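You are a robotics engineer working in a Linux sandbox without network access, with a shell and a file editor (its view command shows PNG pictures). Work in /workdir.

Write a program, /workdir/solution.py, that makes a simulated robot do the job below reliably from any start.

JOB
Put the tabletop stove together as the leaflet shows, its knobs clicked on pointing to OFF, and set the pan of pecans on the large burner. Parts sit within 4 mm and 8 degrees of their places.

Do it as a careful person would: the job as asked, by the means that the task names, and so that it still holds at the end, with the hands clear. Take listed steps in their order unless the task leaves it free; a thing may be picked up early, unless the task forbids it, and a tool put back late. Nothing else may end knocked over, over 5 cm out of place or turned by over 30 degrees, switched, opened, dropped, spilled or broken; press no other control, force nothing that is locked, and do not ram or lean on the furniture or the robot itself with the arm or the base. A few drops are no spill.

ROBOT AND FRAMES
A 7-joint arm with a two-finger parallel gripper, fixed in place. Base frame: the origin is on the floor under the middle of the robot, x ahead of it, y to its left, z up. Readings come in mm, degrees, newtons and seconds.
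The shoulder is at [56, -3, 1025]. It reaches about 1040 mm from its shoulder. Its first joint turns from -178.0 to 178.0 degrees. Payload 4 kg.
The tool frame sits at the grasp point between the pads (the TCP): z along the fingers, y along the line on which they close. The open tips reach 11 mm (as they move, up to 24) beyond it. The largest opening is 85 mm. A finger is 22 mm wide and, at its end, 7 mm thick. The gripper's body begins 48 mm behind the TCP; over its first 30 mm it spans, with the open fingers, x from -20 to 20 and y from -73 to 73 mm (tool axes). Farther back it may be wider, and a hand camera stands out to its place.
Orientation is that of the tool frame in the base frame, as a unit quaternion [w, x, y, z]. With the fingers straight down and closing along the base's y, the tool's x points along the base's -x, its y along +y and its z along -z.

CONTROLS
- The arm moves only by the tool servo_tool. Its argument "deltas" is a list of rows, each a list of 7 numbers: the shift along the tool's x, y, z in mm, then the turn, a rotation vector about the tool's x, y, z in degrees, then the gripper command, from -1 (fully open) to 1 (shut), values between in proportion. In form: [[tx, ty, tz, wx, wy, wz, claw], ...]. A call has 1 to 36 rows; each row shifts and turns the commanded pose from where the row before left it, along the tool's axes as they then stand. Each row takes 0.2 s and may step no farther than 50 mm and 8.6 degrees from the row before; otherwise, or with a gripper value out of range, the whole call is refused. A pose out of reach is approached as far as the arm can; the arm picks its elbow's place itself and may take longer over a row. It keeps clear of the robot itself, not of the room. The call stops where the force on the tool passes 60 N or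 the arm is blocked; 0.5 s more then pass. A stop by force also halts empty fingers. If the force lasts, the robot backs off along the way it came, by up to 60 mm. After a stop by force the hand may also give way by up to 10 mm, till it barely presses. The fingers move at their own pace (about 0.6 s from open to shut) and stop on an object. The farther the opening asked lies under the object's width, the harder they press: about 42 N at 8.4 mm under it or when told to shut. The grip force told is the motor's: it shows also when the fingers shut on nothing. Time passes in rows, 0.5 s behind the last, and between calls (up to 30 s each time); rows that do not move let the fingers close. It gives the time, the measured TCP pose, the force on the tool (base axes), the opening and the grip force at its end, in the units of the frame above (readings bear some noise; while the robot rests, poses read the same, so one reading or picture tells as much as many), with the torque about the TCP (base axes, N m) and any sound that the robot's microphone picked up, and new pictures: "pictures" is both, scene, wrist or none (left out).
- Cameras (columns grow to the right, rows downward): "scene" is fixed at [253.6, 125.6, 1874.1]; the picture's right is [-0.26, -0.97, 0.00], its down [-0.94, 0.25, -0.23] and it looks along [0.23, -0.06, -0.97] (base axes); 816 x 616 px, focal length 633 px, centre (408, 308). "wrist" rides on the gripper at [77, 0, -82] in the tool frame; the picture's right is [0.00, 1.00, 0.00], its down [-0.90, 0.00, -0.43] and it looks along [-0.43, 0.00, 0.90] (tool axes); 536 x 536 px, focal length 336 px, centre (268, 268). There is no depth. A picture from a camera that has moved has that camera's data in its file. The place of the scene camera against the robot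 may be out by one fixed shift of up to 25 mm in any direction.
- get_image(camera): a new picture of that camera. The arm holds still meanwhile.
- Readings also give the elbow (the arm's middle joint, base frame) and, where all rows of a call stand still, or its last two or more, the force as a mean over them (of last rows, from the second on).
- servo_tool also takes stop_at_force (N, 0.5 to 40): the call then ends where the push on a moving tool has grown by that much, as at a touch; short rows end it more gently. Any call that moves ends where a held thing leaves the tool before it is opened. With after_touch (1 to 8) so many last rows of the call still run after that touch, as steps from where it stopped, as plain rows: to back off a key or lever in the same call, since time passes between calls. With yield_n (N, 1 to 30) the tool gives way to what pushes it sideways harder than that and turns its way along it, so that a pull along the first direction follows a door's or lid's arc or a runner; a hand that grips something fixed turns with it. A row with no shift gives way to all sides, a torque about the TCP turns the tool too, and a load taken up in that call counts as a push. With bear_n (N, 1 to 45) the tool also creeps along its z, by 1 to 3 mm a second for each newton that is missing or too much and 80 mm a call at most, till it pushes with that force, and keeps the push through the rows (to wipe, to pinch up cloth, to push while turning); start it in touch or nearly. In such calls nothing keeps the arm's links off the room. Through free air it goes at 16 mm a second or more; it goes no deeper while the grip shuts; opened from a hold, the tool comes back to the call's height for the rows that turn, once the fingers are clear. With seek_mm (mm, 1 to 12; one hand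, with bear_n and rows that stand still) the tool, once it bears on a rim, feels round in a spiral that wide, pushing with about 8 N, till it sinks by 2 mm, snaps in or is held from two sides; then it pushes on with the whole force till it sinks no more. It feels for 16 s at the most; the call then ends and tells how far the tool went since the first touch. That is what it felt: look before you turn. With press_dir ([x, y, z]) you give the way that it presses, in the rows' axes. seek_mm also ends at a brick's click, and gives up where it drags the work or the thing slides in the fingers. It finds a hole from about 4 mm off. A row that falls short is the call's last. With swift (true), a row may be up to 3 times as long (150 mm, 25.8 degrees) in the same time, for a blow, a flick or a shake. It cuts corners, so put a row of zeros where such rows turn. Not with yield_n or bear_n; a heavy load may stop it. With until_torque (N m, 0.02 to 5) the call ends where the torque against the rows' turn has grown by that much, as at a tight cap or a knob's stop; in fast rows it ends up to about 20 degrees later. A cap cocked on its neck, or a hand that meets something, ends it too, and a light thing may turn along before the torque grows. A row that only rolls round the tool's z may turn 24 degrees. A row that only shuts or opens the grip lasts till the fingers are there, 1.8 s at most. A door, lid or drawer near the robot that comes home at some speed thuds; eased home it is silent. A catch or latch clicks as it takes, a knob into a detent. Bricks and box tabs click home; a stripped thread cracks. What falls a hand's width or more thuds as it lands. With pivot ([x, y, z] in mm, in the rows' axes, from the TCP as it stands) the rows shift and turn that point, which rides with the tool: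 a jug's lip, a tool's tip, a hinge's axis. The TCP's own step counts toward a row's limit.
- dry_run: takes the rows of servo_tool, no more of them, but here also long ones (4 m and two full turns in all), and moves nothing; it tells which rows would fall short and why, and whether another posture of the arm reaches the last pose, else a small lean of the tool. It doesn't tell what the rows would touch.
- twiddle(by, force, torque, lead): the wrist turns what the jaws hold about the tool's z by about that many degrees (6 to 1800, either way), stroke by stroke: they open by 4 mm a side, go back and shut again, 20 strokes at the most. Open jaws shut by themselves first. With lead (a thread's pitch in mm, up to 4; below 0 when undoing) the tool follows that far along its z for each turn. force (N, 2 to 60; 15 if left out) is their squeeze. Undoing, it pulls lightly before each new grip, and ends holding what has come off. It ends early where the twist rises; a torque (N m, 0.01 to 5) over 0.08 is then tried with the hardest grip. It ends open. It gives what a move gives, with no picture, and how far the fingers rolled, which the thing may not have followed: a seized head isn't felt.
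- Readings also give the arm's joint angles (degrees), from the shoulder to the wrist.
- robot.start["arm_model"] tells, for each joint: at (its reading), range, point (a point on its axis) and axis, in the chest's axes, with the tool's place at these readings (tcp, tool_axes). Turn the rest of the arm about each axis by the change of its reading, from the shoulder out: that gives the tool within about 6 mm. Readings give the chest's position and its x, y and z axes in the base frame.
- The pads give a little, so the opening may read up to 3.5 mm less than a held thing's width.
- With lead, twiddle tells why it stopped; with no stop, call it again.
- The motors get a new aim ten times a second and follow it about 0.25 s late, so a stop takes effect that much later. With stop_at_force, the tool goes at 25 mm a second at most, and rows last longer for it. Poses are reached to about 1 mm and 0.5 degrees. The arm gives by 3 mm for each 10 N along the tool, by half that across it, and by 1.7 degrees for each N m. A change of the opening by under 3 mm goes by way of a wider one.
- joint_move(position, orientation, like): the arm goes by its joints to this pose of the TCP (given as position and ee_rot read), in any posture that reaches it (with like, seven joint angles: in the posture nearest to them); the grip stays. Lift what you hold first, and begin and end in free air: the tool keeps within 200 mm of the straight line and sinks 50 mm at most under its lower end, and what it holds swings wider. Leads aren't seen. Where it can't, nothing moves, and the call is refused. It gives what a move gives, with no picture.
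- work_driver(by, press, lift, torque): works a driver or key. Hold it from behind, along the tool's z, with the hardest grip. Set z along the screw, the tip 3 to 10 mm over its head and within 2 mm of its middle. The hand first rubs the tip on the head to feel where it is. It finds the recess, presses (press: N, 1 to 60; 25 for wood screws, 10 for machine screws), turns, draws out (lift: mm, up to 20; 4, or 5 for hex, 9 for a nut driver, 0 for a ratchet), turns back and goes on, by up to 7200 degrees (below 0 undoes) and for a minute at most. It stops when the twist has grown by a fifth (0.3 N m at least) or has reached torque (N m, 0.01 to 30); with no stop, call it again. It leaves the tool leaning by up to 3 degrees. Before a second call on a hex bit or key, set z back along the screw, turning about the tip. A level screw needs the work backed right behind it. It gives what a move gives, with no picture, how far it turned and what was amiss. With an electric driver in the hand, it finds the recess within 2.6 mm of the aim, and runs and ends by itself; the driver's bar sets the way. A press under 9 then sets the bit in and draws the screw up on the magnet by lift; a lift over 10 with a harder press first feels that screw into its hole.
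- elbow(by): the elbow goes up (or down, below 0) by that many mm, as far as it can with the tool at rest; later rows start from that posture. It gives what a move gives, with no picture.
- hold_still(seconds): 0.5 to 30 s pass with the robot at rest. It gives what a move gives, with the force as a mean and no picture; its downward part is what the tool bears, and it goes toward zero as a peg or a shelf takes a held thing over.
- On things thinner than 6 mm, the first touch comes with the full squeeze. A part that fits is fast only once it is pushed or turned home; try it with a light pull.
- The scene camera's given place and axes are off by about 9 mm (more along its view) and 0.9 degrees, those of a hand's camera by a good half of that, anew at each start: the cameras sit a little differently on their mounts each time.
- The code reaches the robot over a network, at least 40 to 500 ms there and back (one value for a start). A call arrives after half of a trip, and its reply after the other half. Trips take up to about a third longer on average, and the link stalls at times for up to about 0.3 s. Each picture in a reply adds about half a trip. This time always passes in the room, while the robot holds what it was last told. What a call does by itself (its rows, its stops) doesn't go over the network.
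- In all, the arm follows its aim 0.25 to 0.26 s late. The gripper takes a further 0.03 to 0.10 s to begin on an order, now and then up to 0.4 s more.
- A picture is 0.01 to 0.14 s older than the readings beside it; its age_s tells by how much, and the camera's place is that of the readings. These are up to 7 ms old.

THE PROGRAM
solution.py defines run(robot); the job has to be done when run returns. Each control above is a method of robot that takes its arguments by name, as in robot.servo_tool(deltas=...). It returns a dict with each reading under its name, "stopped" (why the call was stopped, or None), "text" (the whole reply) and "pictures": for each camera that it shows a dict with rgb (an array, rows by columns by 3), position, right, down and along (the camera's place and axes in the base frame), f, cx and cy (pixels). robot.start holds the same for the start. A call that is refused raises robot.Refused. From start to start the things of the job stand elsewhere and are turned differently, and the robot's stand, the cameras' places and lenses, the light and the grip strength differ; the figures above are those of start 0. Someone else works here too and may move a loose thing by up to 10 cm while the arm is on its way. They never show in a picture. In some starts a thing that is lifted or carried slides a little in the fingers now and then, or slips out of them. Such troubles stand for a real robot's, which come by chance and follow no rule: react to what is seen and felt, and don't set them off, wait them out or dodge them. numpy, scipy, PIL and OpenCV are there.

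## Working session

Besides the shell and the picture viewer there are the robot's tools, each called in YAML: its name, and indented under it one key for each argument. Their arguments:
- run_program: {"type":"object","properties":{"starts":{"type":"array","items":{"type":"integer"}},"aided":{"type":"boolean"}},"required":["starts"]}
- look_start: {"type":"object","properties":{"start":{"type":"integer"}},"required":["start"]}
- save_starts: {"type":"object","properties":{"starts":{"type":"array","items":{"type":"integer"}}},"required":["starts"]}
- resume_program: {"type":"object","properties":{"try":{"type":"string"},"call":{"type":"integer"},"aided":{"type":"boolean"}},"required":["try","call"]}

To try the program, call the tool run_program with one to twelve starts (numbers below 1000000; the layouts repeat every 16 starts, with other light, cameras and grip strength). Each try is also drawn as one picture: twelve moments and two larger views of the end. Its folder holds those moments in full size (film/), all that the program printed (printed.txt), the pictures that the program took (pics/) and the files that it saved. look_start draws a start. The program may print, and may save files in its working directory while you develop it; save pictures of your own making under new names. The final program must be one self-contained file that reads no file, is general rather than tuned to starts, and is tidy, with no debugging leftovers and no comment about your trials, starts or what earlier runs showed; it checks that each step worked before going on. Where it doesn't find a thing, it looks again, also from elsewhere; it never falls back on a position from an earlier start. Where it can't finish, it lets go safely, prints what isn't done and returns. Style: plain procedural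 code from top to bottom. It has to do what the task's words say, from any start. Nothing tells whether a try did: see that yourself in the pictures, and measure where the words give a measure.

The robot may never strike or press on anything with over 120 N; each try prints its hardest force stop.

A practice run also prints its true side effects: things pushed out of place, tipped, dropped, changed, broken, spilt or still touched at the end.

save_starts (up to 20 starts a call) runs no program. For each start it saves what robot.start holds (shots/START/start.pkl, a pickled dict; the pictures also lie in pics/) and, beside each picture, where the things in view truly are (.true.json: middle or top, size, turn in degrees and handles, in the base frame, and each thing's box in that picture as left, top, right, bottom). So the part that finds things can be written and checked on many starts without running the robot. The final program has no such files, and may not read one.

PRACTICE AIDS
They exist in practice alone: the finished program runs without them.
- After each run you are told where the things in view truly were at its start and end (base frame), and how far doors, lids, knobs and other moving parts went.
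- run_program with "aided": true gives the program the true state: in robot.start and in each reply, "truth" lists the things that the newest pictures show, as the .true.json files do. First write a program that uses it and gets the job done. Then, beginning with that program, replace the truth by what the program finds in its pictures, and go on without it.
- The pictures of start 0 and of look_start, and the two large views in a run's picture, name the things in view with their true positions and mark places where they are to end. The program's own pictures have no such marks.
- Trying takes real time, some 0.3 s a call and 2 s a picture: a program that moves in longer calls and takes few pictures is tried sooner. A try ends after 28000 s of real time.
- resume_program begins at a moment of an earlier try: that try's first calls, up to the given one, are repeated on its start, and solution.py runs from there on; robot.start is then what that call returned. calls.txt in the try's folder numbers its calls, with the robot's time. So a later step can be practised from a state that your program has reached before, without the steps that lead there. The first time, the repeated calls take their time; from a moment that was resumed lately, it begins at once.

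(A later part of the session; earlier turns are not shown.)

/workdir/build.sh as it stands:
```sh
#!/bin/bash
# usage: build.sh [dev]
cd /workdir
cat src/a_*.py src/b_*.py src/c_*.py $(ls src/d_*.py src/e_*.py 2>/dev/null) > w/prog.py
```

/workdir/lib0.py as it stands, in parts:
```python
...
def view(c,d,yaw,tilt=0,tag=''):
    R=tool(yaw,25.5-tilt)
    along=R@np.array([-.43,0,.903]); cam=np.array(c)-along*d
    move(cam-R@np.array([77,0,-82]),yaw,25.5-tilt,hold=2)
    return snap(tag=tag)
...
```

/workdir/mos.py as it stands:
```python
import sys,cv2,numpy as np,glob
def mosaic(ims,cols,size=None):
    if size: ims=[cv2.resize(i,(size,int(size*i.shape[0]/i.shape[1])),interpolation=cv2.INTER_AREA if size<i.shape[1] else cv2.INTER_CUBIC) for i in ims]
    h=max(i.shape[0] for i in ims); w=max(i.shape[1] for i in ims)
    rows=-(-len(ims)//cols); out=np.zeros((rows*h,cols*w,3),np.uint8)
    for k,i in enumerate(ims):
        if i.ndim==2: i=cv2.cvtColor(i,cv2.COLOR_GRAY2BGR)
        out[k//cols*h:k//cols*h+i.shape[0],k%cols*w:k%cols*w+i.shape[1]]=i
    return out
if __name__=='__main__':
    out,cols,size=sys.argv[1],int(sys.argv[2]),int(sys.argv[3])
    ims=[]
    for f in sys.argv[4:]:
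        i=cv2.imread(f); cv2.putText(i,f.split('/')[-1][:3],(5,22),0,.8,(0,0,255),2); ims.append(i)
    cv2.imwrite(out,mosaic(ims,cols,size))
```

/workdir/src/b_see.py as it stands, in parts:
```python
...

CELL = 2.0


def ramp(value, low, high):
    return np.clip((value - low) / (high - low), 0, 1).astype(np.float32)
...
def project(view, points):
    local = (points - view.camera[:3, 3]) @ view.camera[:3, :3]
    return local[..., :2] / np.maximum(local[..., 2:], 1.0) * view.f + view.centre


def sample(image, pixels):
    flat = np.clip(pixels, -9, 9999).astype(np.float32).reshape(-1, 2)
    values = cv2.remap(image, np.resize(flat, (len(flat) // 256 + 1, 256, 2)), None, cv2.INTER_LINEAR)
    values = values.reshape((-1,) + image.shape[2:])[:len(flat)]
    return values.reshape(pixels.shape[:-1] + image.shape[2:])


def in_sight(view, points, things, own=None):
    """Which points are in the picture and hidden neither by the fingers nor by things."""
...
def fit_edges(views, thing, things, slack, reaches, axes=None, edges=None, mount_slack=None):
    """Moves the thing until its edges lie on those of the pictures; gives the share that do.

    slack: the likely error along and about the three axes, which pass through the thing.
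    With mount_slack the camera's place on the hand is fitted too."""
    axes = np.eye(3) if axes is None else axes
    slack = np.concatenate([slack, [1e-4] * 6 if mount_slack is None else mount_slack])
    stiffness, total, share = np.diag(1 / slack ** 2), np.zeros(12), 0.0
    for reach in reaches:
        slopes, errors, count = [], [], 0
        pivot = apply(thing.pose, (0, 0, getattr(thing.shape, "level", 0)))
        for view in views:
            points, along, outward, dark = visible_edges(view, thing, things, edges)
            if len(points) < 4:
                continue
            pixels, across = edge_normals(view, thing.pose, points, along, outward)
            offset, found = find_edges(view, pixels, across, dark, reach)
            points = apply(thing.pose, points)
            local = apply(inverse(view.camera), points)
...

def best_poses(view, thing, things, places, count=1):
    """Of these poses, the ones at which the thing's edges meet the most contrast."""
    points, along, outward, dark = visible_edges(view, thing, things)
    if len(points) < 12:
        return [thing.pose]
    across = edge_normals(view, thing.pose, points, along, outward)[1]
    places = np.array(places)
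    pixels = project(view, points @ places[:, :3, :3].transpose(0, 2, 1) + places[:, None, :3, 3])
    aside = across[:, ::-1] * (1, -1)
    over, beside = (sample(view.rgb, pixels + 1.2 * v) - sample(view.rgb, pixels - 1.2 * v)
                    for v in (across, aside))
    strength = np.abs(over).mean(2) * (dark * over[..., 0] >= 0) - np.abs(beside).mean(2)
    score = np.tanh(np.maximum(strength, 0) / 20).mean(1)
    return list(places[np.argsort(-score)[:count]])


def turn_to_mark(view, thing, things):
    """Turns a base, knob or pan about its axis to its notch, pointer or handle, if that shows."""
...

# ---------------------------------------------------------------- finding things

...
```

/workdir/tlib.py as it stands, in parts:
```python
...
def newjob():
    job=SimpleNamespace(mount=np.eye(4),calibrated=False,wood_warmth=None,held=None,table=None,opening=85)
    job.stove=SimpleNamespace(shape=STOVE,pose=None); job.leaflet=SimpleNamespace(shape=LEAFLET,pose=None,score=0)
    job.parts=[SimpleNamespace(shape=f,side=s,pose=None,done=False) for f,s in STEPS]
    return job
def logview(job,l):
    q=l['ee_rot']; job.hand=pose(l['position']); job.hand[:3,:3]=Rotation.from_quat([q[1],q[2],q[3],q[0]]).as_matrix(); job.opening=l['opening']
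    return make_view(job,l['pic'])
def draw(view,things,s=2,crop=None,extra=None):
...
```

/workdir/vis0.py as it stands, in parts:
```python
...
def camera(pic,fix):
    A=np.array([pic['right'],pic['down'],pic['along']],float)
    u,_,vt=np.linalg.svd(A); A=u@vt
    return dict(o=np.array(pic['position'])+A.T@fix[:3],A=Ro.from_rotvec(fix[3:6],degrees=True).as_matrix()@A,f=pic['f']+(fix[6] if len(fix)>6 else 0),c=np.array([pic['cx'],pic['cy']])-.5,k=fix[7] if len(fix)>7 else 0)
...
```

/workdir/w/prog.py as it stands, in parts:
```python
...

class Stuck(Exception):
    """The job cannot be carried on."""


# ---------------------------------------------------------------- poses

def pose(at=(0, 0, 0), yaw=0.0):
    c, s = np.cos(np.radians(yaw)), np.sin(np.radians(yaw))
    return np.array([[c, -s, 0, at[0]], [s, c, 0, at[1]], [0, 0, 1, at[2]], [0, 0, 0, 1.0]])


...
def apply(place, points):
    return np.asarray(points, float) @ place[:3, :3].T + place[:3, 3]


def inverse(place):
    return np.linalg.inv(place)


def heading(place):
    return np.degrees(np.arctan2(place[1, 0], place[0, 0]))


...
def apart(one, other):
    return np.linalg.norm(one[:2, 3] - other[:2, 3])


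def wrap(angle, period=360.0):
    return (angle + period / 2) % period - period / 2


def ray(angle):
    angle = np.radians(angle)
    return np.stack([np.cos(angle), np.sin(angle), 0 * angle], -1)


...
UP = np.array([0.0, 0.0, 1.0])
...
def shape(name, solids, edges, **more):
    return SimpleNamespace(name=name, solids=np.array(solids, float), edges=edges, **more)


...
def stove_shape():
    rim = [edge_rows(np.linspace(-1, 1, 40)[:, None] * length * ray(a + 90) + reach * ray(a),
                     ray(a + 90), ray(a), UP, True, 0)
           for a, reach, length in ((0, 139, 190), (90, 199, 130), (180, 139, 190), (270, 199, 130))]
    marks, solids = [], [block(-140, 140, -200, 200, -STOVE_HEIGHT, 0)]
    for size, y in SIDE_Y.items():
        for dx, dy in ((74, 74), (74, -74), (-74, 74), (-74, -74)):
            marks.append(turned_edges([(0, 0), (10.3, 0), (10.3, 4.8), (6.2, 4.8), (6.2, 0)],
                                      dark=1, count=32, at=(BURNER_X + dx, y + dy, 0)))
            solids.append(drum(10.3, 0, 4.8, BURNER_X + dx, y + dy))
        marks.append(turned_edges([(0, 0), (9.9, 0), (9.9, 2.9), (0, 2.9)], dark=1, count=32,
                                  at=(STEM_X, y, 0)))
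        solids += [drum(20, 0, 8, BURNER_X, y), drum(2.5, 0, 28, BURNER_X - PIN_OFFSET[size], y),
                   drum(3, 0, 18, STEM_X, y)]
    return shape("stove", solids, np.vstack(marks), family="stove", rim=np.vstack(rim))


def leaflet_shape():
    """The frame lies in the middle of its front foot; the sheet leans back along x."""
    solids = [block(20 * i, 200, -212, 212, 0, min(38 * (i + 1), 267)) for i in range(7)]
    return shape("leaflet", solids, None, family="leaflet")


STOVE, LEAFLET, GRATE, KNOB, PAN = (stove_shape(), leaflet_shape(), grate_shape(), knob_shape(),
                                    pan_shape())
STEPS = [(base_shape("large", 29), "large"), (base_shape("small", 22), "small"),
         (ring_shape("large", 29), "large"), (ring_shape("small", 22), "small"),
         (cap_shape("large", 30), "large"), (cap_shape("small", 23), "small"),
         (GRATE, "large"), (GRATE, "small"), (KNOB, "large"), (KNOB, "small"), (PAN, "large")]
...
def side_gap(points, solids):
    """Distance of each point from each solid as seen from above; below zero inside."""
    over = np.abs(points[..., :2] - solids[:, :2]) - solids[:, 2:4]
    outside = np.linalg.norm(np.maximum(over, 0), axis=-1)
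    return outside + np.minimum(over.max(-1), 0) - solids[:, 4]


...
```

View /workdir/w/o.png

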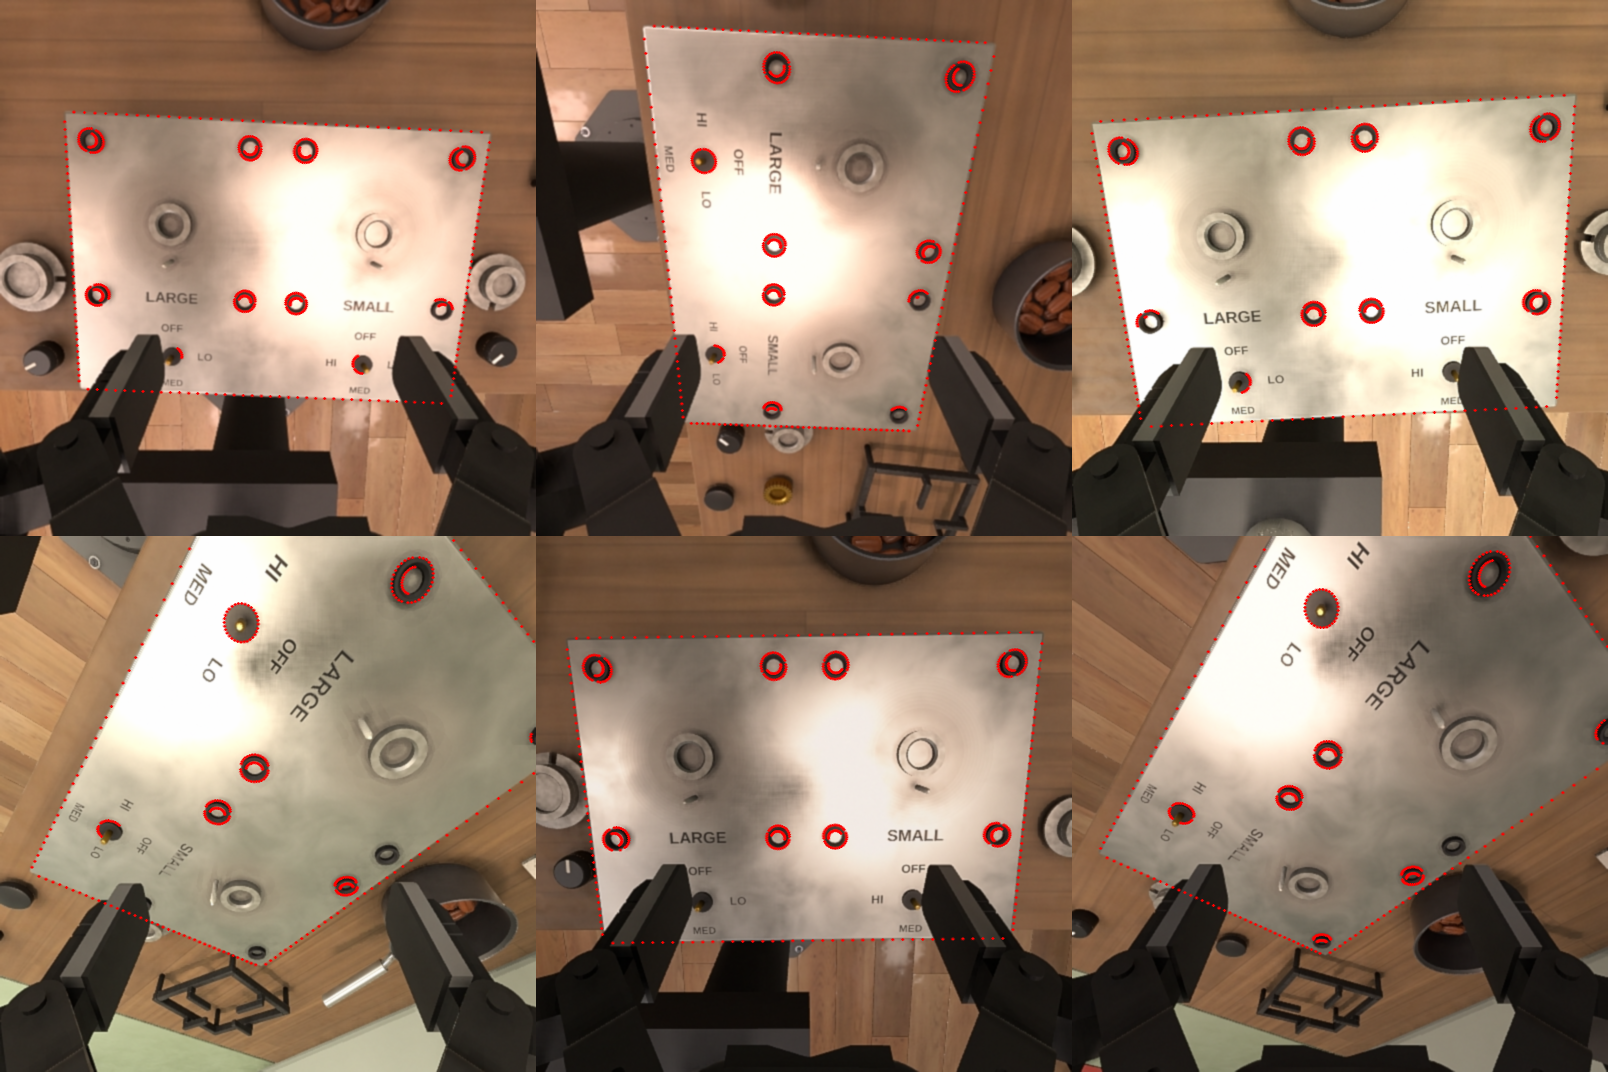

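```bash
cd /workdir && cat > t8.py <<'E'
from tlib import *
for run in ('005_start9','006_start5'):
    L=pickle.load(open(f'runs/{run}/log.pkl','rb')); job=newjob(); A=[]
    for l in L:
        v=logview(job,l); X=inverse(job.hand)@v.given; A.append([*X[:3,3],*Rotation.from_matrix(X[:3,:3]).as_euler('ZXY',degrees=True)])
    A=np.array(A); print(A[:12]); print(A.mean(0),A.std(0))
E
python3 t8.py
```

```text
[[ 77.31   0.32 -81.05  90.06 -25.72   0.09]
 [ 75.92  -0.19 -81.31  90.07 -25.33  -0.04]
 [ 77.15  -0.84 -81.82  90.13 -25.32   0.1 ]
 [ 77.12   0.58 -81.88  90.1  -25.63   0.08]
 [ 76.26   0.66 -81.43  89.99 -25.41  -0.26]
 [ 77.39  -0.16 -82.08  90.15 -25.47  -0.03]
 [ 76.77   0.69 -81.61  90.07 -25.56  -0.06]
 [ 75.99  -0.25 -81.62  90.07 -25.32  -0.15]
 [ 77.53  -0.13 -81.68  90.18 -25.53   0.05]
 [ 76.79   0.64 -81.89  90.12 -25.63  -0.08]
 [ 76.15  -0.72 -81.25  90.08 -25.35  -0.09]
 [ 77.72  -0.55 -81.57  90.08 -25.51   0.14]]
[ 76.87   0.05 -81.55  90.07 -25.49  -0.03] [0.52 0.65 0.24 0.07 0.1  0.14]
[[ 77.56   0.74 -81.62  90.1  -25.5    0.13]
 [ 75.78   0.32 -81.37  90.19 -25.48   0.01]
 [ 76.88  -0.72 -81.98  90.1  -25.52  -0.03]
 [ 77.69   0.91 -81.77  90.15 -25.5    0.01]
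 [ 76.13  -0.96 -81.33  90.1  -25.48  -0.02]
 [ 77.21   0.25 -81.9   90.05 -25.41  -0.01]
 [ 77.26   0.96 -81.91  90.2  -25.39   0.06]
 [ 77.73   0.81 -80.89  90.15 -25.57   0.  ]
 [ 77.19   0.75 -81.28  90.14 -25.47   0.11]
 [ 77.33   0.57 -81.96  90.09 -25.39   0.1 ]
 [ 77.78   0.95 -81.71  90.01 -25.4    0.  ]
 [ 77.77   0.99 -81.31  90.07 -25.52  -0.03]]
[ 77.28   0.66 -81.59  90.09 -25.47   0.02] [0.49 0.44 0.28 0.06 0.05 0.06]
```

```bash
cd /workdir && cat > t8.py <<'E'
from tlib import *
for run,n in (('004_start7',8),('005_start9',6),('006_start5',4)):
    L=pickle.load(open(f'runs/{run}/log.pkl','rb')); job=newjob()
    V=[logview(job,l) for l in L[:n]]
    x=[x for x in L[0]['truth'] if 'tabletop' in x['name']][0]
    job.stove.pose=pose((*x['centre'][:2],806),x['yaw']+90)
    ms=(4,4,4,.5,.5,.5)
    fit_edges(V,job.stove,[],(10,10,10,1e-3,1e-3,2),(10,6),edges=np.vstack([STOVE.rim,STOVE.edges]),mount_slack=ms)
    fit_edges(V,job.stove,[],(10,10,10,1e-3,1e-3,2),(4,2,1.5),mount_slack=ms)
    for v,l in zip(V,L):
        s=SimpleNamespace(shape=STOVE,pose=job.stove.pose.copy())
        sh=fit_edges([v],s,[],(10,10,10,1e-3,1e-3,2),(2,1.5))
        logview(job,l); X=inverse(job.hand)@v.given
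        print(round(sh,2),s.pose[:3,3]-job.stove.pose[:3,3],round(heading(s.pose)-heading(job.stove.pose),2),' hand-vs-cam',job.hand[:3,:3]@(X[:3,3]-(77,0,-81.6)),l['pic'].get('age_s'))
E
python3 t8.py; cat runs/006_start5/pics/*5_wrist.json | head -30
```

```text
0.8 [ 0.19 -0.14 -0.12] -0.02  hand-vs-cam [-0.27  0.66  0.18] 0.024
0.72 [-0.22 -0.02 -0.12] -0.04  hand-vs-cam [-0.38  0.77 -0.02] 0.027
0.76 [ 0.03  0.04 -0.27] 0.04  hand-vs-cam [-0.28  1.23 -0.02] 0.052
0.67 [-0.05  0.05 -0.11] 0.0  hand-vs-cam [-0.2   0.66 -0.11] 0.033
0.7 [0.1  0.02 0.28] -0.04  hand-vs-cam [-0.32  1.24  0.34] 0.022
0.56 [0.22 0.21 0.1 ] 0.01  hand-vs-cam [-0.6   0.93  0.22] 0.023
0.71 [ 0.08 -0.16  0.22] -0.01  hand-vs-cam [-0.31  0.87 -0.19] 0.043
0.72 [-0.25 -0.07  0.26] -0.02  hand-vs-cam [-0.67  0.91 -0.17] 0.022
0.86 [-0.03 -0.04 -0.1 ] 0.01  hand-vs-cam [ 0.45 -0.32 -0.45] 0.043
0.78 [ 0.11 -0.03 -0.26] -0.01  hand-vs-cam [ 0.58 -0.97 -0.11] 0.031
0.77 [-0.06 -0.02 -0.29] -0.02  hand-vs-cam [ 0.53 -0.68  0.18] 0.056
0.68 [0.33 0.08 0.62] -0.01  hand-vs-cam [ 0.2  -0.58  0.23] 0.031
0.63 [0.25 0.34 0.22] 0.04  hand-vs-cam [ 0.66 -0.7   0.29] 0.031
0.6 [ 0.32 -0.06  0.02] -0.06  hand-vs-cam [ 0.16 -0.59  0.18] 0.041
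0.83 [ 0.02 -0.08 -0.03] 0.02  hand-vs-cam [ 0.53 -0.74  0.17] 0.094
0.76 [ 0.03 -0.07  0.13] -0.01  hand-vs-cam [ 1.04 -0.75 -0.03] 0.12
0.8 [-0.13 -0.01  0.1 ] 0.02  hand-vs-cam [ 0.59 -0.41  0.39] 0.119
0.66 [-0.09  0.2  -0.19] -0.02  hand-vs-cam [ 0.7  -0.91 -0.07] 0.104
{"position": [583.2, -223.4, 926.1], "right": [0.0199, -0.9998, 0.006], "down": [-0.9015, -0.0154, 0.4326], "along": [-0.4324, -0.014, -0.9015], "f": 335.5, "cx": 268.0, "cy": 268.0, "age_s": 0.121}{"position": [581.8, -222.9, 964.8], "right": [-0.0005, -1.0, 0.0027], "down": [-0.9019, 0.0017, 0.4318], "along": [-0.4318, -0.0022, -0.9019], "f": 335.5, "cx": 268.0, "cy": 268.0, "age_s": 0.122}
```

```bash
cd /workdir && python3 - <<'E'
s=open('src/b_see.py').read()
a=s.index('# ---------------------------------------------------------------- finding things')
s=s[:a].rstrip('\n')+'\n'
s=s.replace('''CELL = 2.0


''','',1)
open('src/b_see.py','w').write(s)
s=open('src/a_shapes.py').read()
s=s.replace('family="stove", rim=np.vstack(rim))','family="stove", rim=np.vstack(rim),\n                 colour="grey", radius=250, level=0)')
s=s.replace('family="leaflet")','family="leaflet", colour="pale", radius=225, level=10)')
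s=s.replace('''class Stuck(Exception):
    """The job cannot be carried on."""
''','''class Stuck(Exception):
    """The job cannot be carried on."""


class Mishap(Exception):
    """A step went wrong and is to be begun again."""
''')
open('src/a_shapes.py','w').write(s)
s=open('src/b_see.py').read()
s=s.replace('getattr(thing.shape, "level", 0)','thing.shape.level')
open('src/b_see.py','w').write(s)
E
cat > src/c_find.py <<'E'


# ---------------------------------------------------------------- finding things

FIXED = 1e-3
FOUND_SHARE, KEPT_SHARE = 0.6, 0.45


def new_thing(form, place=None, side=None):
    """sure: the thing was at its pose when last looked for; done: it is in its place."""
    return SimpleNamespace(shape=form, pose=place, side=side, sure=False, done=False, score=0.0)


def others(job, thing=None):
    """All things that have been seen, but for this one."""
    return [other for other in [job.stove, job.leaflet] + job.parts
            if other is not thing and other.pose is not None]


def covers(job, thing=None):
    """The things that may hide this one."""
    return [other for other in others(job, thing) if other.sure]


def plan_view(view, form, level, things, cell):
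    """The shape's colour laid out on a level plane: points, values and where these are known."""
    eye = view.camera[:3, 3]
    corners = np.array([(u, v, 1) for u in (-1, 1) for v in (-1, 1)]) * (*view.centre / view.f, 1)
    rays = corners @ view.camera[:3, :3].T
    ground = eye[:2] + np.clip(rays[:, :2] * (eye[2] - level) / np.maximum(-rays[:, 2:], 0.05), -450, 450)
    x, y = np.meshgrid(*(np.arange(v.min(), v.max(), cell) for v in ground.T), indexing="ij")
    points = np.dstack([x, y, np.full(x.shape, level)])
    pixels, coarse = project(view, points), points[1::4, 1::4]
    clear = in_sight(view, coarse.reshape(-1, 3), things).reshape(coarse.shape[:2])
    known = (sample(view.free, pixels) * cv2.resize(clear.astype(np.float32), x.shape[::-1]) > 0.9)
    return points, sample(view.colours[form.colour], pixels) * known, known.astype(np.float32)


def patterns(form, yaw, cell):
    """Where, seen from above, a thing has its colour and where the table must show."""
    count = int((form.radius + 16) / cell)
    grid = np.mgrid[-count:count + 1, -count:count + 1, :1][..., 0].transpose(1, 2, 0) * cell
    x, y, _ = apply(pose(yaw=-yaw), grid).transpose(2, 0, 1)
    if form is STOVE:
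        gap = np.maximum(abs(x) - 140, abs(y) - 200)
        return (gap < 0) & (gap > -25), (gap > 0) & (gap < 14)
    if form is LEAFLET:
        gap = np.maximum(-x, abs(y) - 212)
        return (gap < 0) & (x < 30), (gap > 0) & (gap < 20) & (x < 20)
    if form is GRATE:
        gap = np.abs(np.maximum(abs(x), abs(y)) - 74)
        return gap < 4, (gap > 11) & (gap < 17)
    gap = np.hypot(x, y) - form.radius
    return (gap < -1) & (gap > -14), (gap > 3) & (gap < 10)


def pattern_mean(values, known, pattern):
    kernel = pattern.astype(np.float32) / np.float32(pattern.sum())
    cover, total = (cv2.filter2D(image, -1, kernel, borderType=cv2.BORDER_CONSTANT)
                    for image in (known, values))
    return np.where(cover > 0.45, total / np.maximum(cover, 0.45), np.nan)


def candidates(view, form, foot, yaws, things, count):
    """The places at this height where the picture's colours fit the shape best."""
    cell = max(2.0, form.radius / 50)
    points, values, known = plan_view(view, form, foot + form.level, things, cell)
    means = np.array([[pattern_mean(values, known, pattern) for pattern in patterns(form, yaw, cell)]
                      for yaw in yaws])
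    scores = np.nan_to_num(means[:, 0] - means[:, 1])
    best, found = scores.max(0), []
    while len(found) < count and best.max() > 0.3:
        i, j = np.unravel_index(np.argmax(best), best.shape)
        found.append(new_thing(form, pose((*points[i, j, :2], foot), yaws[scores[:, i, j].argmax()])))
        found[-1].score = best[i, j]
        best[np.linalg.norm(points - points[i, j], axis=2) < 40] = 0
    return found


def spot_stove(job, view, level):
    """Takes the stove's pose from the picture if that shows it with its top near this level."""
    held, things = [part for part in job.parts if part is job.held], []
    slack = (20, 20, FIXED if job.calibrated else 30, FIXED, FIXED, 5)
    for seen in candidates(view, STOVE, level, np.arange(0, 180, 6.0), held, 2):
        for turn in (0, 180):
            stove = new_thing(STOVE, seen.pose @ pose(yaw=turn))
            fit_edges([view], stove, held, slack, (16, 8), edges=STOVE.rim)
            stove.score = fit_edges([view], stove, held, slack, (4, 3, 2))
            things.append(stove)
    best = max(things, key=lambda stove: stove.score, default=None)
    if best is None or best.score < 0.35:
        return False
    job.stove.pose, job.stove.sure = best.pose, True
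    return True


def spot_leaflet(job, view):
    """Keeps the best sighting of the leaflet, which stands about parallel to the stove."""
    yaws = wrap(heading(job.stove.pose), 180) + np.arange(-15, 16, 3.0)
    for seen in candidates(view, LEAFLET, job.table, yaws, [job.stove], 1):
        if seen.score > max(job.leaflet.score, 0.5) and apart(seen.pose, job.stove.pose) > 300:
            job.leaflet = seen


def shows(view, part, things):
    """Whether most of the part should be in the picture."""
    form = part.shape
    rim = min(form.radius, 74) * ray(np.arange(0, 360, 15)) + form.level * UP
    return in_sight(view, apply(part.pose, rim), things).mean() > 0.6


def measure(view, part, things):
    """Fits a part that stands level within a few mm of its pose; gives how well it fits."""
    steps = np.arange(-4, 4.1)
    part.pose = best_pose(view, part, things, [pose((x, y, 0)) @ part.pose for x in steps for y in steps])
    slack = [5, 5, FIXED, FIXED, FIXED, 5 if part.shape is GRATE else FIXED]
    share = fit_edges([view], part, things, slack, (3, 2, 1.5))
    if part.shape is PAN and turn_to_mark(view, part, things):
        share = fit_edges([view], part, things, slack[:5] + [5], (2, 1.5))
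    return share


def overlaps(part, thing):
    """Whether the two could not both be where they are said to be."""
    if thing.shape.family in ("stove", "leaflet"):
        middle = apply(inverse(thing.pose), part.pose[:3, 3])
        return side_gap(middle, thing.shape.solids).min() < 10
    small, large = sorted((part.shape.radius, thing.shape.radius))
    if large == GRATE.radius and small < PAN.radius:
        return False
    return apart(part.pose, thing.pose) < 0.6 * (small + large)


def scan(job, view):
    """Brings the places of the loose parts up to date with a picture."""
    loose = [part for part in job.parts if not part.done and part is not job.held]
    checked = [part for part in loose if part.sure and shows(view, part, covers(job, part))]
    for part in checked:
        seen = new_thing(part.shape, part.pose)
        part.sure = measure(view, seen, covers(job, part)) > KEPT_SHARE
        if part.sure:
            part.pose = seen.pose

    sightings, large = [], [t for t in covers(job) if t is job.stove or t is job.held]
    for form in {part.shape.name: part.shape for part in loose}.values():
        yaws = np.arange(0, 90, 6.0) if form is GRATE else [0]
        for seen in candidates(view, form, job.table, yaws, large, 8):
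            if not any(overlaps(seen, thing) for thing in covers(job)):
                seen.score = measure(view, seen, covers(job))
                sightings.append(seen)
    for seen in sorted(sightings, key=lambda seen: -seen.score):
        if seen.score < FOUND_SHARE or any(overlaps(seen, thing) for thing in covers(job)):
            continue
        ways = [(part, 500 if part.pose is None else apart(part.pose, seen.pose))
                for part in loose if part.shape is seen.shape]
        ways = [(part, way) for part, way in ways
                if not part.sure or (way < 130 and not any(part is other for other in checked))]
        if ways:
            part = min(ways, key=lambda pair: pair[1])[0]
            part.pose, part.sure = seen.pose, True
            checked.append(part)
E
python3 - <<'E'
s=open('/workdir/src/b_see.py').read()
s=s.replace('''def best_poses(view, thing, things, places, count=1):
    """Of these poses, the ones at which the thing's edges meet the most contrast."""''','''def best_pose(view, thing, things, places):
    """Of these poses, the one at which the thing's edges meet the most contrast."""''')
s=s.replace("        return [thing.pose]\n","        return thing.pose\n")
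s=s.replace('''    score = np.tanh(np.maximum(strength, 0) / 20).mean(1)
    return list(places[np.argsort(-score)[:count]])''','''    return places[np.tanh(np.maximum(strength, 0) / 20).mean(1).argmax()]''')
open('/workdir/src/b_see.py','w').write(s)
s=open('/workdir/tlib.py').read()
s=s.replace("job.stove=SimpleNamespace(shape=STOVE,pose=None); job.leaflet=SimpleNamespace(shape=LEAFLET,pose=None,score=0)","job.stove=new_thing(STOVE); job.leaflet=new_thing(LEAFLET)")
s=s.replace("SimpleNamespace(shape=f,side=s,pose=None,done=False)","new_thing(f,None,s)")
s+='''
def calib(job,L,n):
    V=[logview(job,l) for l in L[:n]]
    x=[x for x in L[0]['truth'] if 'tabletop' in x['name']][0]
    job.stove.pose=pose((*x['centre'][:2],806),x['yaw']+90); job.stove.sure=True
    ms=(4,4,4,.5,.5,.5)
    fit_edges(V,job.stove,[],(10,10,10,1e-3,1e-3,2),(10,6),edges=np.vstack([STOVE.rim,STOVE.edges]),mount_slack=ms)
    fit_edges(V,job.stove,[],(10,10,10,1e-3,1e-3,2),(4,2,1.5),mount_slack=ms)
    job.mount=inverse(V[0].given)@V[0].camera; job.calibrated=True; job.table=job.stove.pose[2,3]-66
def truth_pose(t):
    n=t['name']; c=np.array(t['centre'],float); y=t['yaw']
    if 'pan' in n: c=c-57.5*ray(y)
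    if 'base' in n: y-=90
    if 'knob' in n or 'tabletop' in n: y+=90
    return pose((c[0],c[1],t['foot_top_z'][0]+(66 if 'tabletop' in n else 0)),y)
def compare(part,truth):
    T=[truth_pose(t) for t in truth if t['name'].endswith(part.shape.name)]
    if not T: return None
    P=min(T,key=lambda P:apart(P,part.pose)); per=getattr(part.shape,'period',360)
    return np.array([*(part.pose[:3,3]-P[:3,3]),wrap(heading(part.pose)-heading(P),per) if per else 0])
'''
open('/workdir/tlib.py','w').write(s)
E
./build.sh; cat > t9.py <<'E'
from tlib import *
import prog
L=pickle.load(open('runs/005_start9/log.pkl','rb')); job=newjob(); calib(job,L,6)
om=prog.measure
def m(view,part,things):
    r=om(view,part,things); print('    m',part.shape.name,part.pose[:2,3],round(r,2)); return r
prog.measure=m
ims=[]
for i in (1,2,6,9,12,15,18,21,24,27,30):
    l=L[i]; v=logview(job,l); t=time.time(); scan(job,v); print(i,l['tag'],time.time()-t)
    for p in job.parts:
        if p.pose is not None: print('  ',p.shape.name,p.sure,compare(p,l['truth']))
    ims.append(draw(v,others(job),1))
cv2.imwrite('w/o.png',mosaic(ims,4,480))
E
python3 t9.py
```

```text
    m large burner base [684.43 -70.54] 0.18
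    m large burner base [ 629.9  -368.57] 0.29
    m small burner base [678.99 -66.22] 0.11
    m small burner base [ 620.07 -401.25] 0.21
    m large burner cap [671.75 -63.91] 0.27
    m large burner cap [ 622.98 -411.31] 0.26
    m large burner cap [219.63 -15.3 ] 0.25
    m large burner cap [748.51 -59.58] 0.05
    m small burner cap [226.48 -10.77] 0.24
    m small burner cap [ 615.69 -410.15] 0.42
    m small burner cap [673.84 -53.36] 0.23
    m small burner cap [768.01 -46.09] 0.15
    m small burner cap [709.34 -47.84] 0.15
    m grate [ 664.57 -299.41] 0.26
    m knob [229.31 -13.6 ] 0.17
    m knob [ 610.48 -401.92] 0.42
    m knob [771.99 -49.5 ] 0.13
    m knob [669.11 -62.81] 0.11
    m knob [ 765.12 -237.38] 0.33
    m knob [718.67 -41.48] 0.24
    m knob [ 641.62 -409.08] 0.24
    m pan [635.85 -67.35] 0.17
1 stove 3.2012176513671875
    m large burner base [ 678.25 -108.04] 0.1
    m large burner base [ 208.82 -121.23] 0.09
    m large burner base [764.57  60.45] 0.21
    m large burner base [752.52 207.6 ] 0.28
    m large burner base [764.22 163.64] 0.25
    m large burner base [759.85 113.59] 0.31
    m small burner base [ 215.63 -107.2 ] 0.11
    m small burner base [ 679.71 -118.8 ] 0.12
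    m small burner base [749.23  45.1 ] 0.25
    m small burner base [756.76 214.81] 0.36
    m small burner base [755.08 175.66] 0.22
    m small burner base [756.68 105.52] 0.22
    m small burner base [ 773.28 -140.4 ] 0.13
    m large burner cap [ 219.27 -108.93] 0.14
    m large burner cap [ 671.13 -119.41] 0.2
    m large burner cap [ 775.87 -141.43] 0.22
    m large burner cap [749.83  51.69] 0.23
    m large burner cap [749.25 213.7 ] 0.19
    m large burner cap [749.01 168.68] 0.19
    m large burner cap [749.83 105.1 ] 0.22
    m large burner cap [ 701.36 -130.3 ] 0.14
    m small burner cap [ 775.21 -130.77] 0.25
    m small burner cap [ 224.65 -102.48] 0.15
    m small burner cap [ 662.61 -119.65] 0.18
    m small burner cap [746.59  46.34] 0.25
    m small burner cap [ 706.14 -136.55] 0.2
    m small burner cap [ 224.15 -143.8 ] 0.38
    m small burner cap [743.64 221.49] 0.29
    m grate [766.4  101.55] 0.34
    m grate [767.3  152.78] 0.35
    m knob [227.58 -92.33] 0.1
    m knob [ 773.94 -116.74] 0.19
    m knob [ 652.8  -115.77] 0.05
    m knob [738.3  229.81] 0.39
    m knob [741.45  34.9 ] 0.34
    m knob [ 236.26 -146.02] 0.12
    m knob [ 709.51 -135.48] 0.14
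    m pan [ 633.38 -107.4 ] 0.16
    m pan [589.24 240.37] 0.26
2 stove 3.0563132762908936
    m large burner base [434.22 217.06] 0.94
    m small burner base [438.87 222.45] 0.29
    m small burner base [376.13 316.41] 0.11
    m small flame ring [458.25 348.31] 0.34
    m large burner cap [371.17 319.89] 0.44
    m large burner cap [432.96 224.68] 0.28
    m small burner cap [370.59 316.31] 0.34
    m small burner cap [422.42 227.3 ] 0.23
    m small burner cap [444.96 197.83] 0.17
    m knob [378.85 309.88] 0.15
    m knob [420.23 234.45] 0.16
    m knob [448.3 196. ] 0.12
6 large burner base 0.9419252872467041
   large burner base True [  0.22  -0.94   0.3  177.  ]
    m large burner base [366.95 310.28] 0.12
    m large burner base [565.75 377.2 ] 0.06
    m large burner base [384.82 340.67] 0.16
    m small burner base [369.15 319.7 ] 0.17
    m small burner base [555.89 380.16] 0.12
    m large flame ring [537.24 319.27] 0.77
    m small flame ring [530.07 318.62] 0.29
    m large burner cap [367.49 322.39] 0.8
    m large burner cap [553.8  382.74] 0.18
    m small burner cap [371.5  328.45] 0.19
    m small burner cap [544.52 386.82] 0.13
    m small burner cap [568.19 329.57] 0.17
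    m knob [380.95 326.86] 0.05
    m knob [532.66 389.88] 0.18
    m knob [556.93 325.44] 0.2
9 large flame ring 1.1328105926513672
   large burner base True [  0.22  -0.94   0.3  177.  ]
   large flame ring True [ 0.24 -0.73  0.3   0.  ]
   large burner cap True [-0.51 -0.61  0.3   0.  ]
    m large burner cap [368.4  322.43] 0.94
12 large burner cap 0.7430596351623535
   large burner base True [  0.22  -0.94   0.3  177.  ]
   large flame ring True [ 0.24 -0.73  0.3   0.  ]
   large burner cap True [ 0.4  -0.57  0.3   0.  ]
    m large burner base [210.37 211.79] 0.11
    m large burner base [256.32 231.98] 0.1
    m large burner base [212.24 245.02] 0.11
    m small burner base [219.09 240.38] 0.11
    m small burner base [188.96 281.95] 0.08
    m small burner base [216.89 202.44] 0.05
    m large burner cap [222.97 240.2 ] 0.1
    m large burner cap [198.41 286.17] 0.1
    m large burner cap [219.27 204.57] 0.09
    m small burner cap [288.76 249.65] 0.37
    m small burner cap [204.7  283.69] 0.06
    m small burner cap [229.06 226.98] 0.1
    m knob [286.54 253.79] 0.6
    m knob [234.2  232.96] 0.12
    m knob [215.66 297.08] 0.09
15 stove knob 1.1383965015411377
   large burner base True [  0.22  -0.94   0.3  177.  ]
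   large flame ring True [ 0.24 -0.73  0.3   0.  ]
   large burner cap True [ 0.4  -0.57  0.3   0.  ]
   knob True [  0.54  -1.21   0.3  174.  ]
    m large burner base [ 447.67 -367.34] 0.24
    m small burner base [ 447.06 -366.08] 0.89
    m large flame ring [ 444.42 -483.83] 0.13
    m small flame ring [ 451.85 -489.64] 0.92
    m large burner cap [ 451.22 -369.13] 0.22
    m small burner cap [ 438.73 -357.88] 0.26
    m knob [ 439.63 -354.6 ] 0.24
    m knob [ 454.92 -382.64] 0.12
18 small burner base 1.1452608108520508
   large burner base True [  0.22  -0.94   0.3  177.  ]
   small burner base True [  0.06  -1.08   0.3  -80.  ]
   large flame ring True [ 0.24 -0.73  0.3   0.  ]
   small flame ring True [-0.15 -0.64  0.3   0.  ]
   large burner cap True [ 0.4  -0.57  0.3   0.  ]
   knob True [  0.54  -1.21   0.3  174.  ]
    m small flame ring [ 452.22 -489.61] 0.74
    m large burner base [ 579.93 -465.39] 0.22
    m small burner base [ 580.47 -472.72] 0.21
    m large burner cap [ 581.85 -472.48] 0.21
    m small burner cap [ 573.82 -475.05] 0.23
    m knob [ 561.39 -483.76] 0.19
21 small flame ring 0.9348948001861572
   large burner base True [  0.22  -0.94   0.3  177.  ]
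   small burner base True [  0.06  -1.08   0.3  -80.  ]
   large flame ring True [ 0.24 -0.73  0.3   0.  ]
   small flame ring True [ 0.22 -0.61  0.3   0.  ]
   large burner cap True [ 0.4  -0.57  0.3   0.  ]
   knob True [  0.54  -1.21   0.3  174.  ]
    m large burner base [ 208.84 -397.54] 0.22
    m large burner base [ 247.26 -372.14] 0.09
    m small burner base [ 217.38 -397.09] 0.17
    m small burner base [ 299.22 -426.84] 0.15
    m small burner base [ 233.07 -361.38] 0.12
    m large burner cap [ 220.9  -392.55] 0.14
    m large burner cap [ 286.25 -434.85] 0.26
    m large burner cap [ 221.28 -325.11] 0.14
    m large burner cap [ 206.72 -505.81] 0.07
    m small burner cap [ 288.51 -427.95] 0.95
    m small burner cap [ 232.76 -396.59] 0.12
    m small burner cap [ 201.68 -500.89] 0.12
    m small burner cap [ 227.83 -352.45] 0.14
    m knob [ 285.96 -431.31] 0.11
    m knob [ 196.6  -493.52] 0.19
    m knob [ 235.11 -396.16] 0.11
    m knob [ 227.23 -352.85] 0.14
    m knob [ 284.53 -551.5 ] 0.58
24 small burner cap 1.2227904796600342
   large burner base True [  0.22  -0.94   0.3  177.  ]
   small burner base True [  0.06  -1.08   0.3  -80.  ]
   large flame ring True [ 0.24 -0.73  0.3   0.  ]
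   small flame ring True [ 0.22 -0.61  0.3   0.  ]
   large burner cap True [ 0.4  -0.57  0.3   0.  ]
   small burner cap True [-0.49 -0.95  0.3   0.  ]
   knob True [  0.54  -1.21   0.3  174.  ]
    m large flame ring [536.9  319.52] 0.62
    m large burner base [775.6 402.6] 0.19
    m large burner base [734.43 547.69] 0.05
    m large burner base [774.35 203.7 ] 0.3
    m large burner base [542.44 450.83] 0.06
    m large burner base [774.85 340.76] 0.2
    m small burner base [727.75 546.14] 0.09
    m small burner base [772.92 409.58] 0.1
    m small burner base [762.83 545.49] 0.02
    m small burner base [767.96 194.27] 0.23
    m small burner base [547.7  448.45] 0.07
    m small burner base [689.35 320.88] 0.13
    m small burner base [648.98 427.06] 0.16
    m small burner base [531.04 389.05] 0.17
    m large burner cap [723.61 542.34] 0.24
    m large burner cap [769.03 541.71] 0.1
    m large burner cap [763.54 411.43] 0.18
    m large burner cap [551.81 441.72] 0.14
    m large burner cap [646.72 430.05] 0.06
    m large burner cap [688.28 317.5 ] 0.15
    m large burner cap [533.61 388.05] 0.08
    m large burner cap [801.78 423.6 ] 0.06
    m small burner cap [716.75 534.7 ] 0.23
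    m small burner cap [779.84 535.33] 0.14
    m small burner cap [756.35 419.19] 0.24
    m small burner cap [697.56 313.52] 0.14
    m small burner cap [650.29 438.51] 0.16
    m small burner cap [524.95 391.36] 0.18
    m small burner cap [788.37 426.17] 0.1
    m small burner cap [754.97 193.31] 0.23
    m grate [612.26 352.33] 0.88
    m grate [545.04 328.58] 0.19
    m grate [558.54 490.41] 0.42
    m grate [588.69 419.64] 0.16
    m grate [749.33 414.78] 0.12
    m grate [768.48 354.86] 0.15
    m grate [655.6  207.79] 0.12
    m grate [683.81 377.77] 0.17
    m knob [714.45 535.06] 0.16
    m knob [786.89 529.64] 0.02
    m knob [750.54 418.43] 0.16
    m knob [521.23 392.84] 0.19
    m knob [701.56 311.9 ] 0.13
    m knob [652.61 442.18] 0.16
    m knob [563.89 259.55] 0.2
    m knob [788.55 430.26] 0.12
27 grate 2.5738613605499268
   large burner base True [  0.22  -0.94   0.3  177.  ]
   small burner base True [  0.06  -1.08   0.3  -80.  ]
   large flame ring True [-0.1  -0.48  0.3   0.  ]
   small flame ring True [ 0.22 -0.61  0.3   0.  ]
   large burner cap True [ 0.4  -0.57  0.3   0.  ]
   small burner cap True [-0.49 -0.95  0.3   0.  ]
   grate True [ 0.26 -0.67  0.3  -0.36]
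   knob True [  0.54  -1.21   0.3  174.  ]
    m large burner base [777.69  49.88] 0.2
    m large burner base [884.64  49.92] 0.11
    m large burner base [ 761.78 -107.76] 0.24
    m small burner base [762.68  43.18] 0.24
    m small burner base [891.6   43.26] 0.14
    m small burner base [771.11 -96.9 ] 0.21
    m large burner cap [766.09  38.67] 0.2
    m large burner cap [895.62  38.42] 0.16
    m large burner cap [768.27 -94.04] 0.21
    m large burner cap [760.14 -48.21] 0.23
    m small burner cap [ 777.89 -103.78] 0.23
    m small burner cap [758.42  31.82] 0.18
    m small burner cap [902.47  31.41] 0.15
    m small burner cap [759.1  148.53] 0.28
    m small burner cap [782.05 -63.59] 0.18
    m small burner cap [747.61 -37.38] 0.2
    m small burner cap [ 755.61 -146.78] 0.21
    m small burner cap [ 675.83 -304.27] 0.21
    m grate [818.8   79.39] 0.19
    m grate [ 611.62 -257.85] 0.2
    m grate [ 628.19 -211.61] 0.1
    m grate [ 759.27 -270.7 ] 0.1
    m knob [775.1  -70.22] 0.22
    m knob [ 687.06 -298.97] 0.25
    m knob [ 773.42 -115.71] 0.28
    m knob [749.42  29.66] 0.22
    m knob [901.09  21.55] 0.15
    m knob [749.47 147.23] 0.18
    m knob [ 693.13 -207.9 ] 0.17
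    m knob [751.33 -39.85] 0.22
    m pan [712.31 -92.77] 0.32
30 pan 3.4778807163238525
   large burner base True [  0.22  -0.94   0.3  177.  ]
   small burner base True [  0.06  -1.08   0.3  -80.  ]
   large flame ring True [-0.1  -0.48  0.3   0.  ]
   small flame ring True [ 0.22 -0.61  0.3   0.  ]
   large burner cap True [ 0.4  -0.57  0.3   0.  ]
   small burner cap True [-0.49 -0.95  0.3   0.  ]
   grate True [ 0.26 -0.67  0.3  -0.36]
   knob True [  0.54  -1.21   0.3  174.  ]
```

```bash
cd /workdir && cat > t10.py <<'E'
from tlib import *
L=pickle.load(open('runs/005_start9/log.pkl','rb')); job=newjob(); calib(job,L,6)
ims=[]
for form,idx in ((KNOB,(15,16,17)),(PAN,(30,31,32)),(STEPS[2][0],(9,10,11)),(STEPS[4][0],(12,13,14))):
    V=[logview(job,L[i]) for i in idx]
    T=[truth_pose(t) for t in L[idx[0]]['truth'] if t['name'].endswith(form.name)]
    P=min(T,key=lambda P:apart(P,V[0].camera)); P[2,3]=job.table
    p=new_thing(form,P)
    sh=fit_edges(V,p,[job.stove],(5,5,FIXED,FIXED,FIXED,2 if form is PAN else FIXED),(4,3,2,1.5)); print(form.name,sh,compare(p,L[idx[0]]['truth']))
    for v in V: ims.append(draw(v,[p,job.stove],6 if form is not PAN else 3,crop=p))
cv2.imwrite('w/o.png',mosaic(ims,3,480))
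E
python3 t10.py
```

```text
knob 0.5902777777777778 [-0.13 -1.01  0.3   0.  ]
pan 0.3398773006134969 [0.35 0.14 0.3  0.08]
large flame ring 0.5912863070539419 [-0.03 -0.62  0.3   0.  ]
large burner cap 0.6083916083916084 [ 0.19 -0.41  0.3   0.  ]
```

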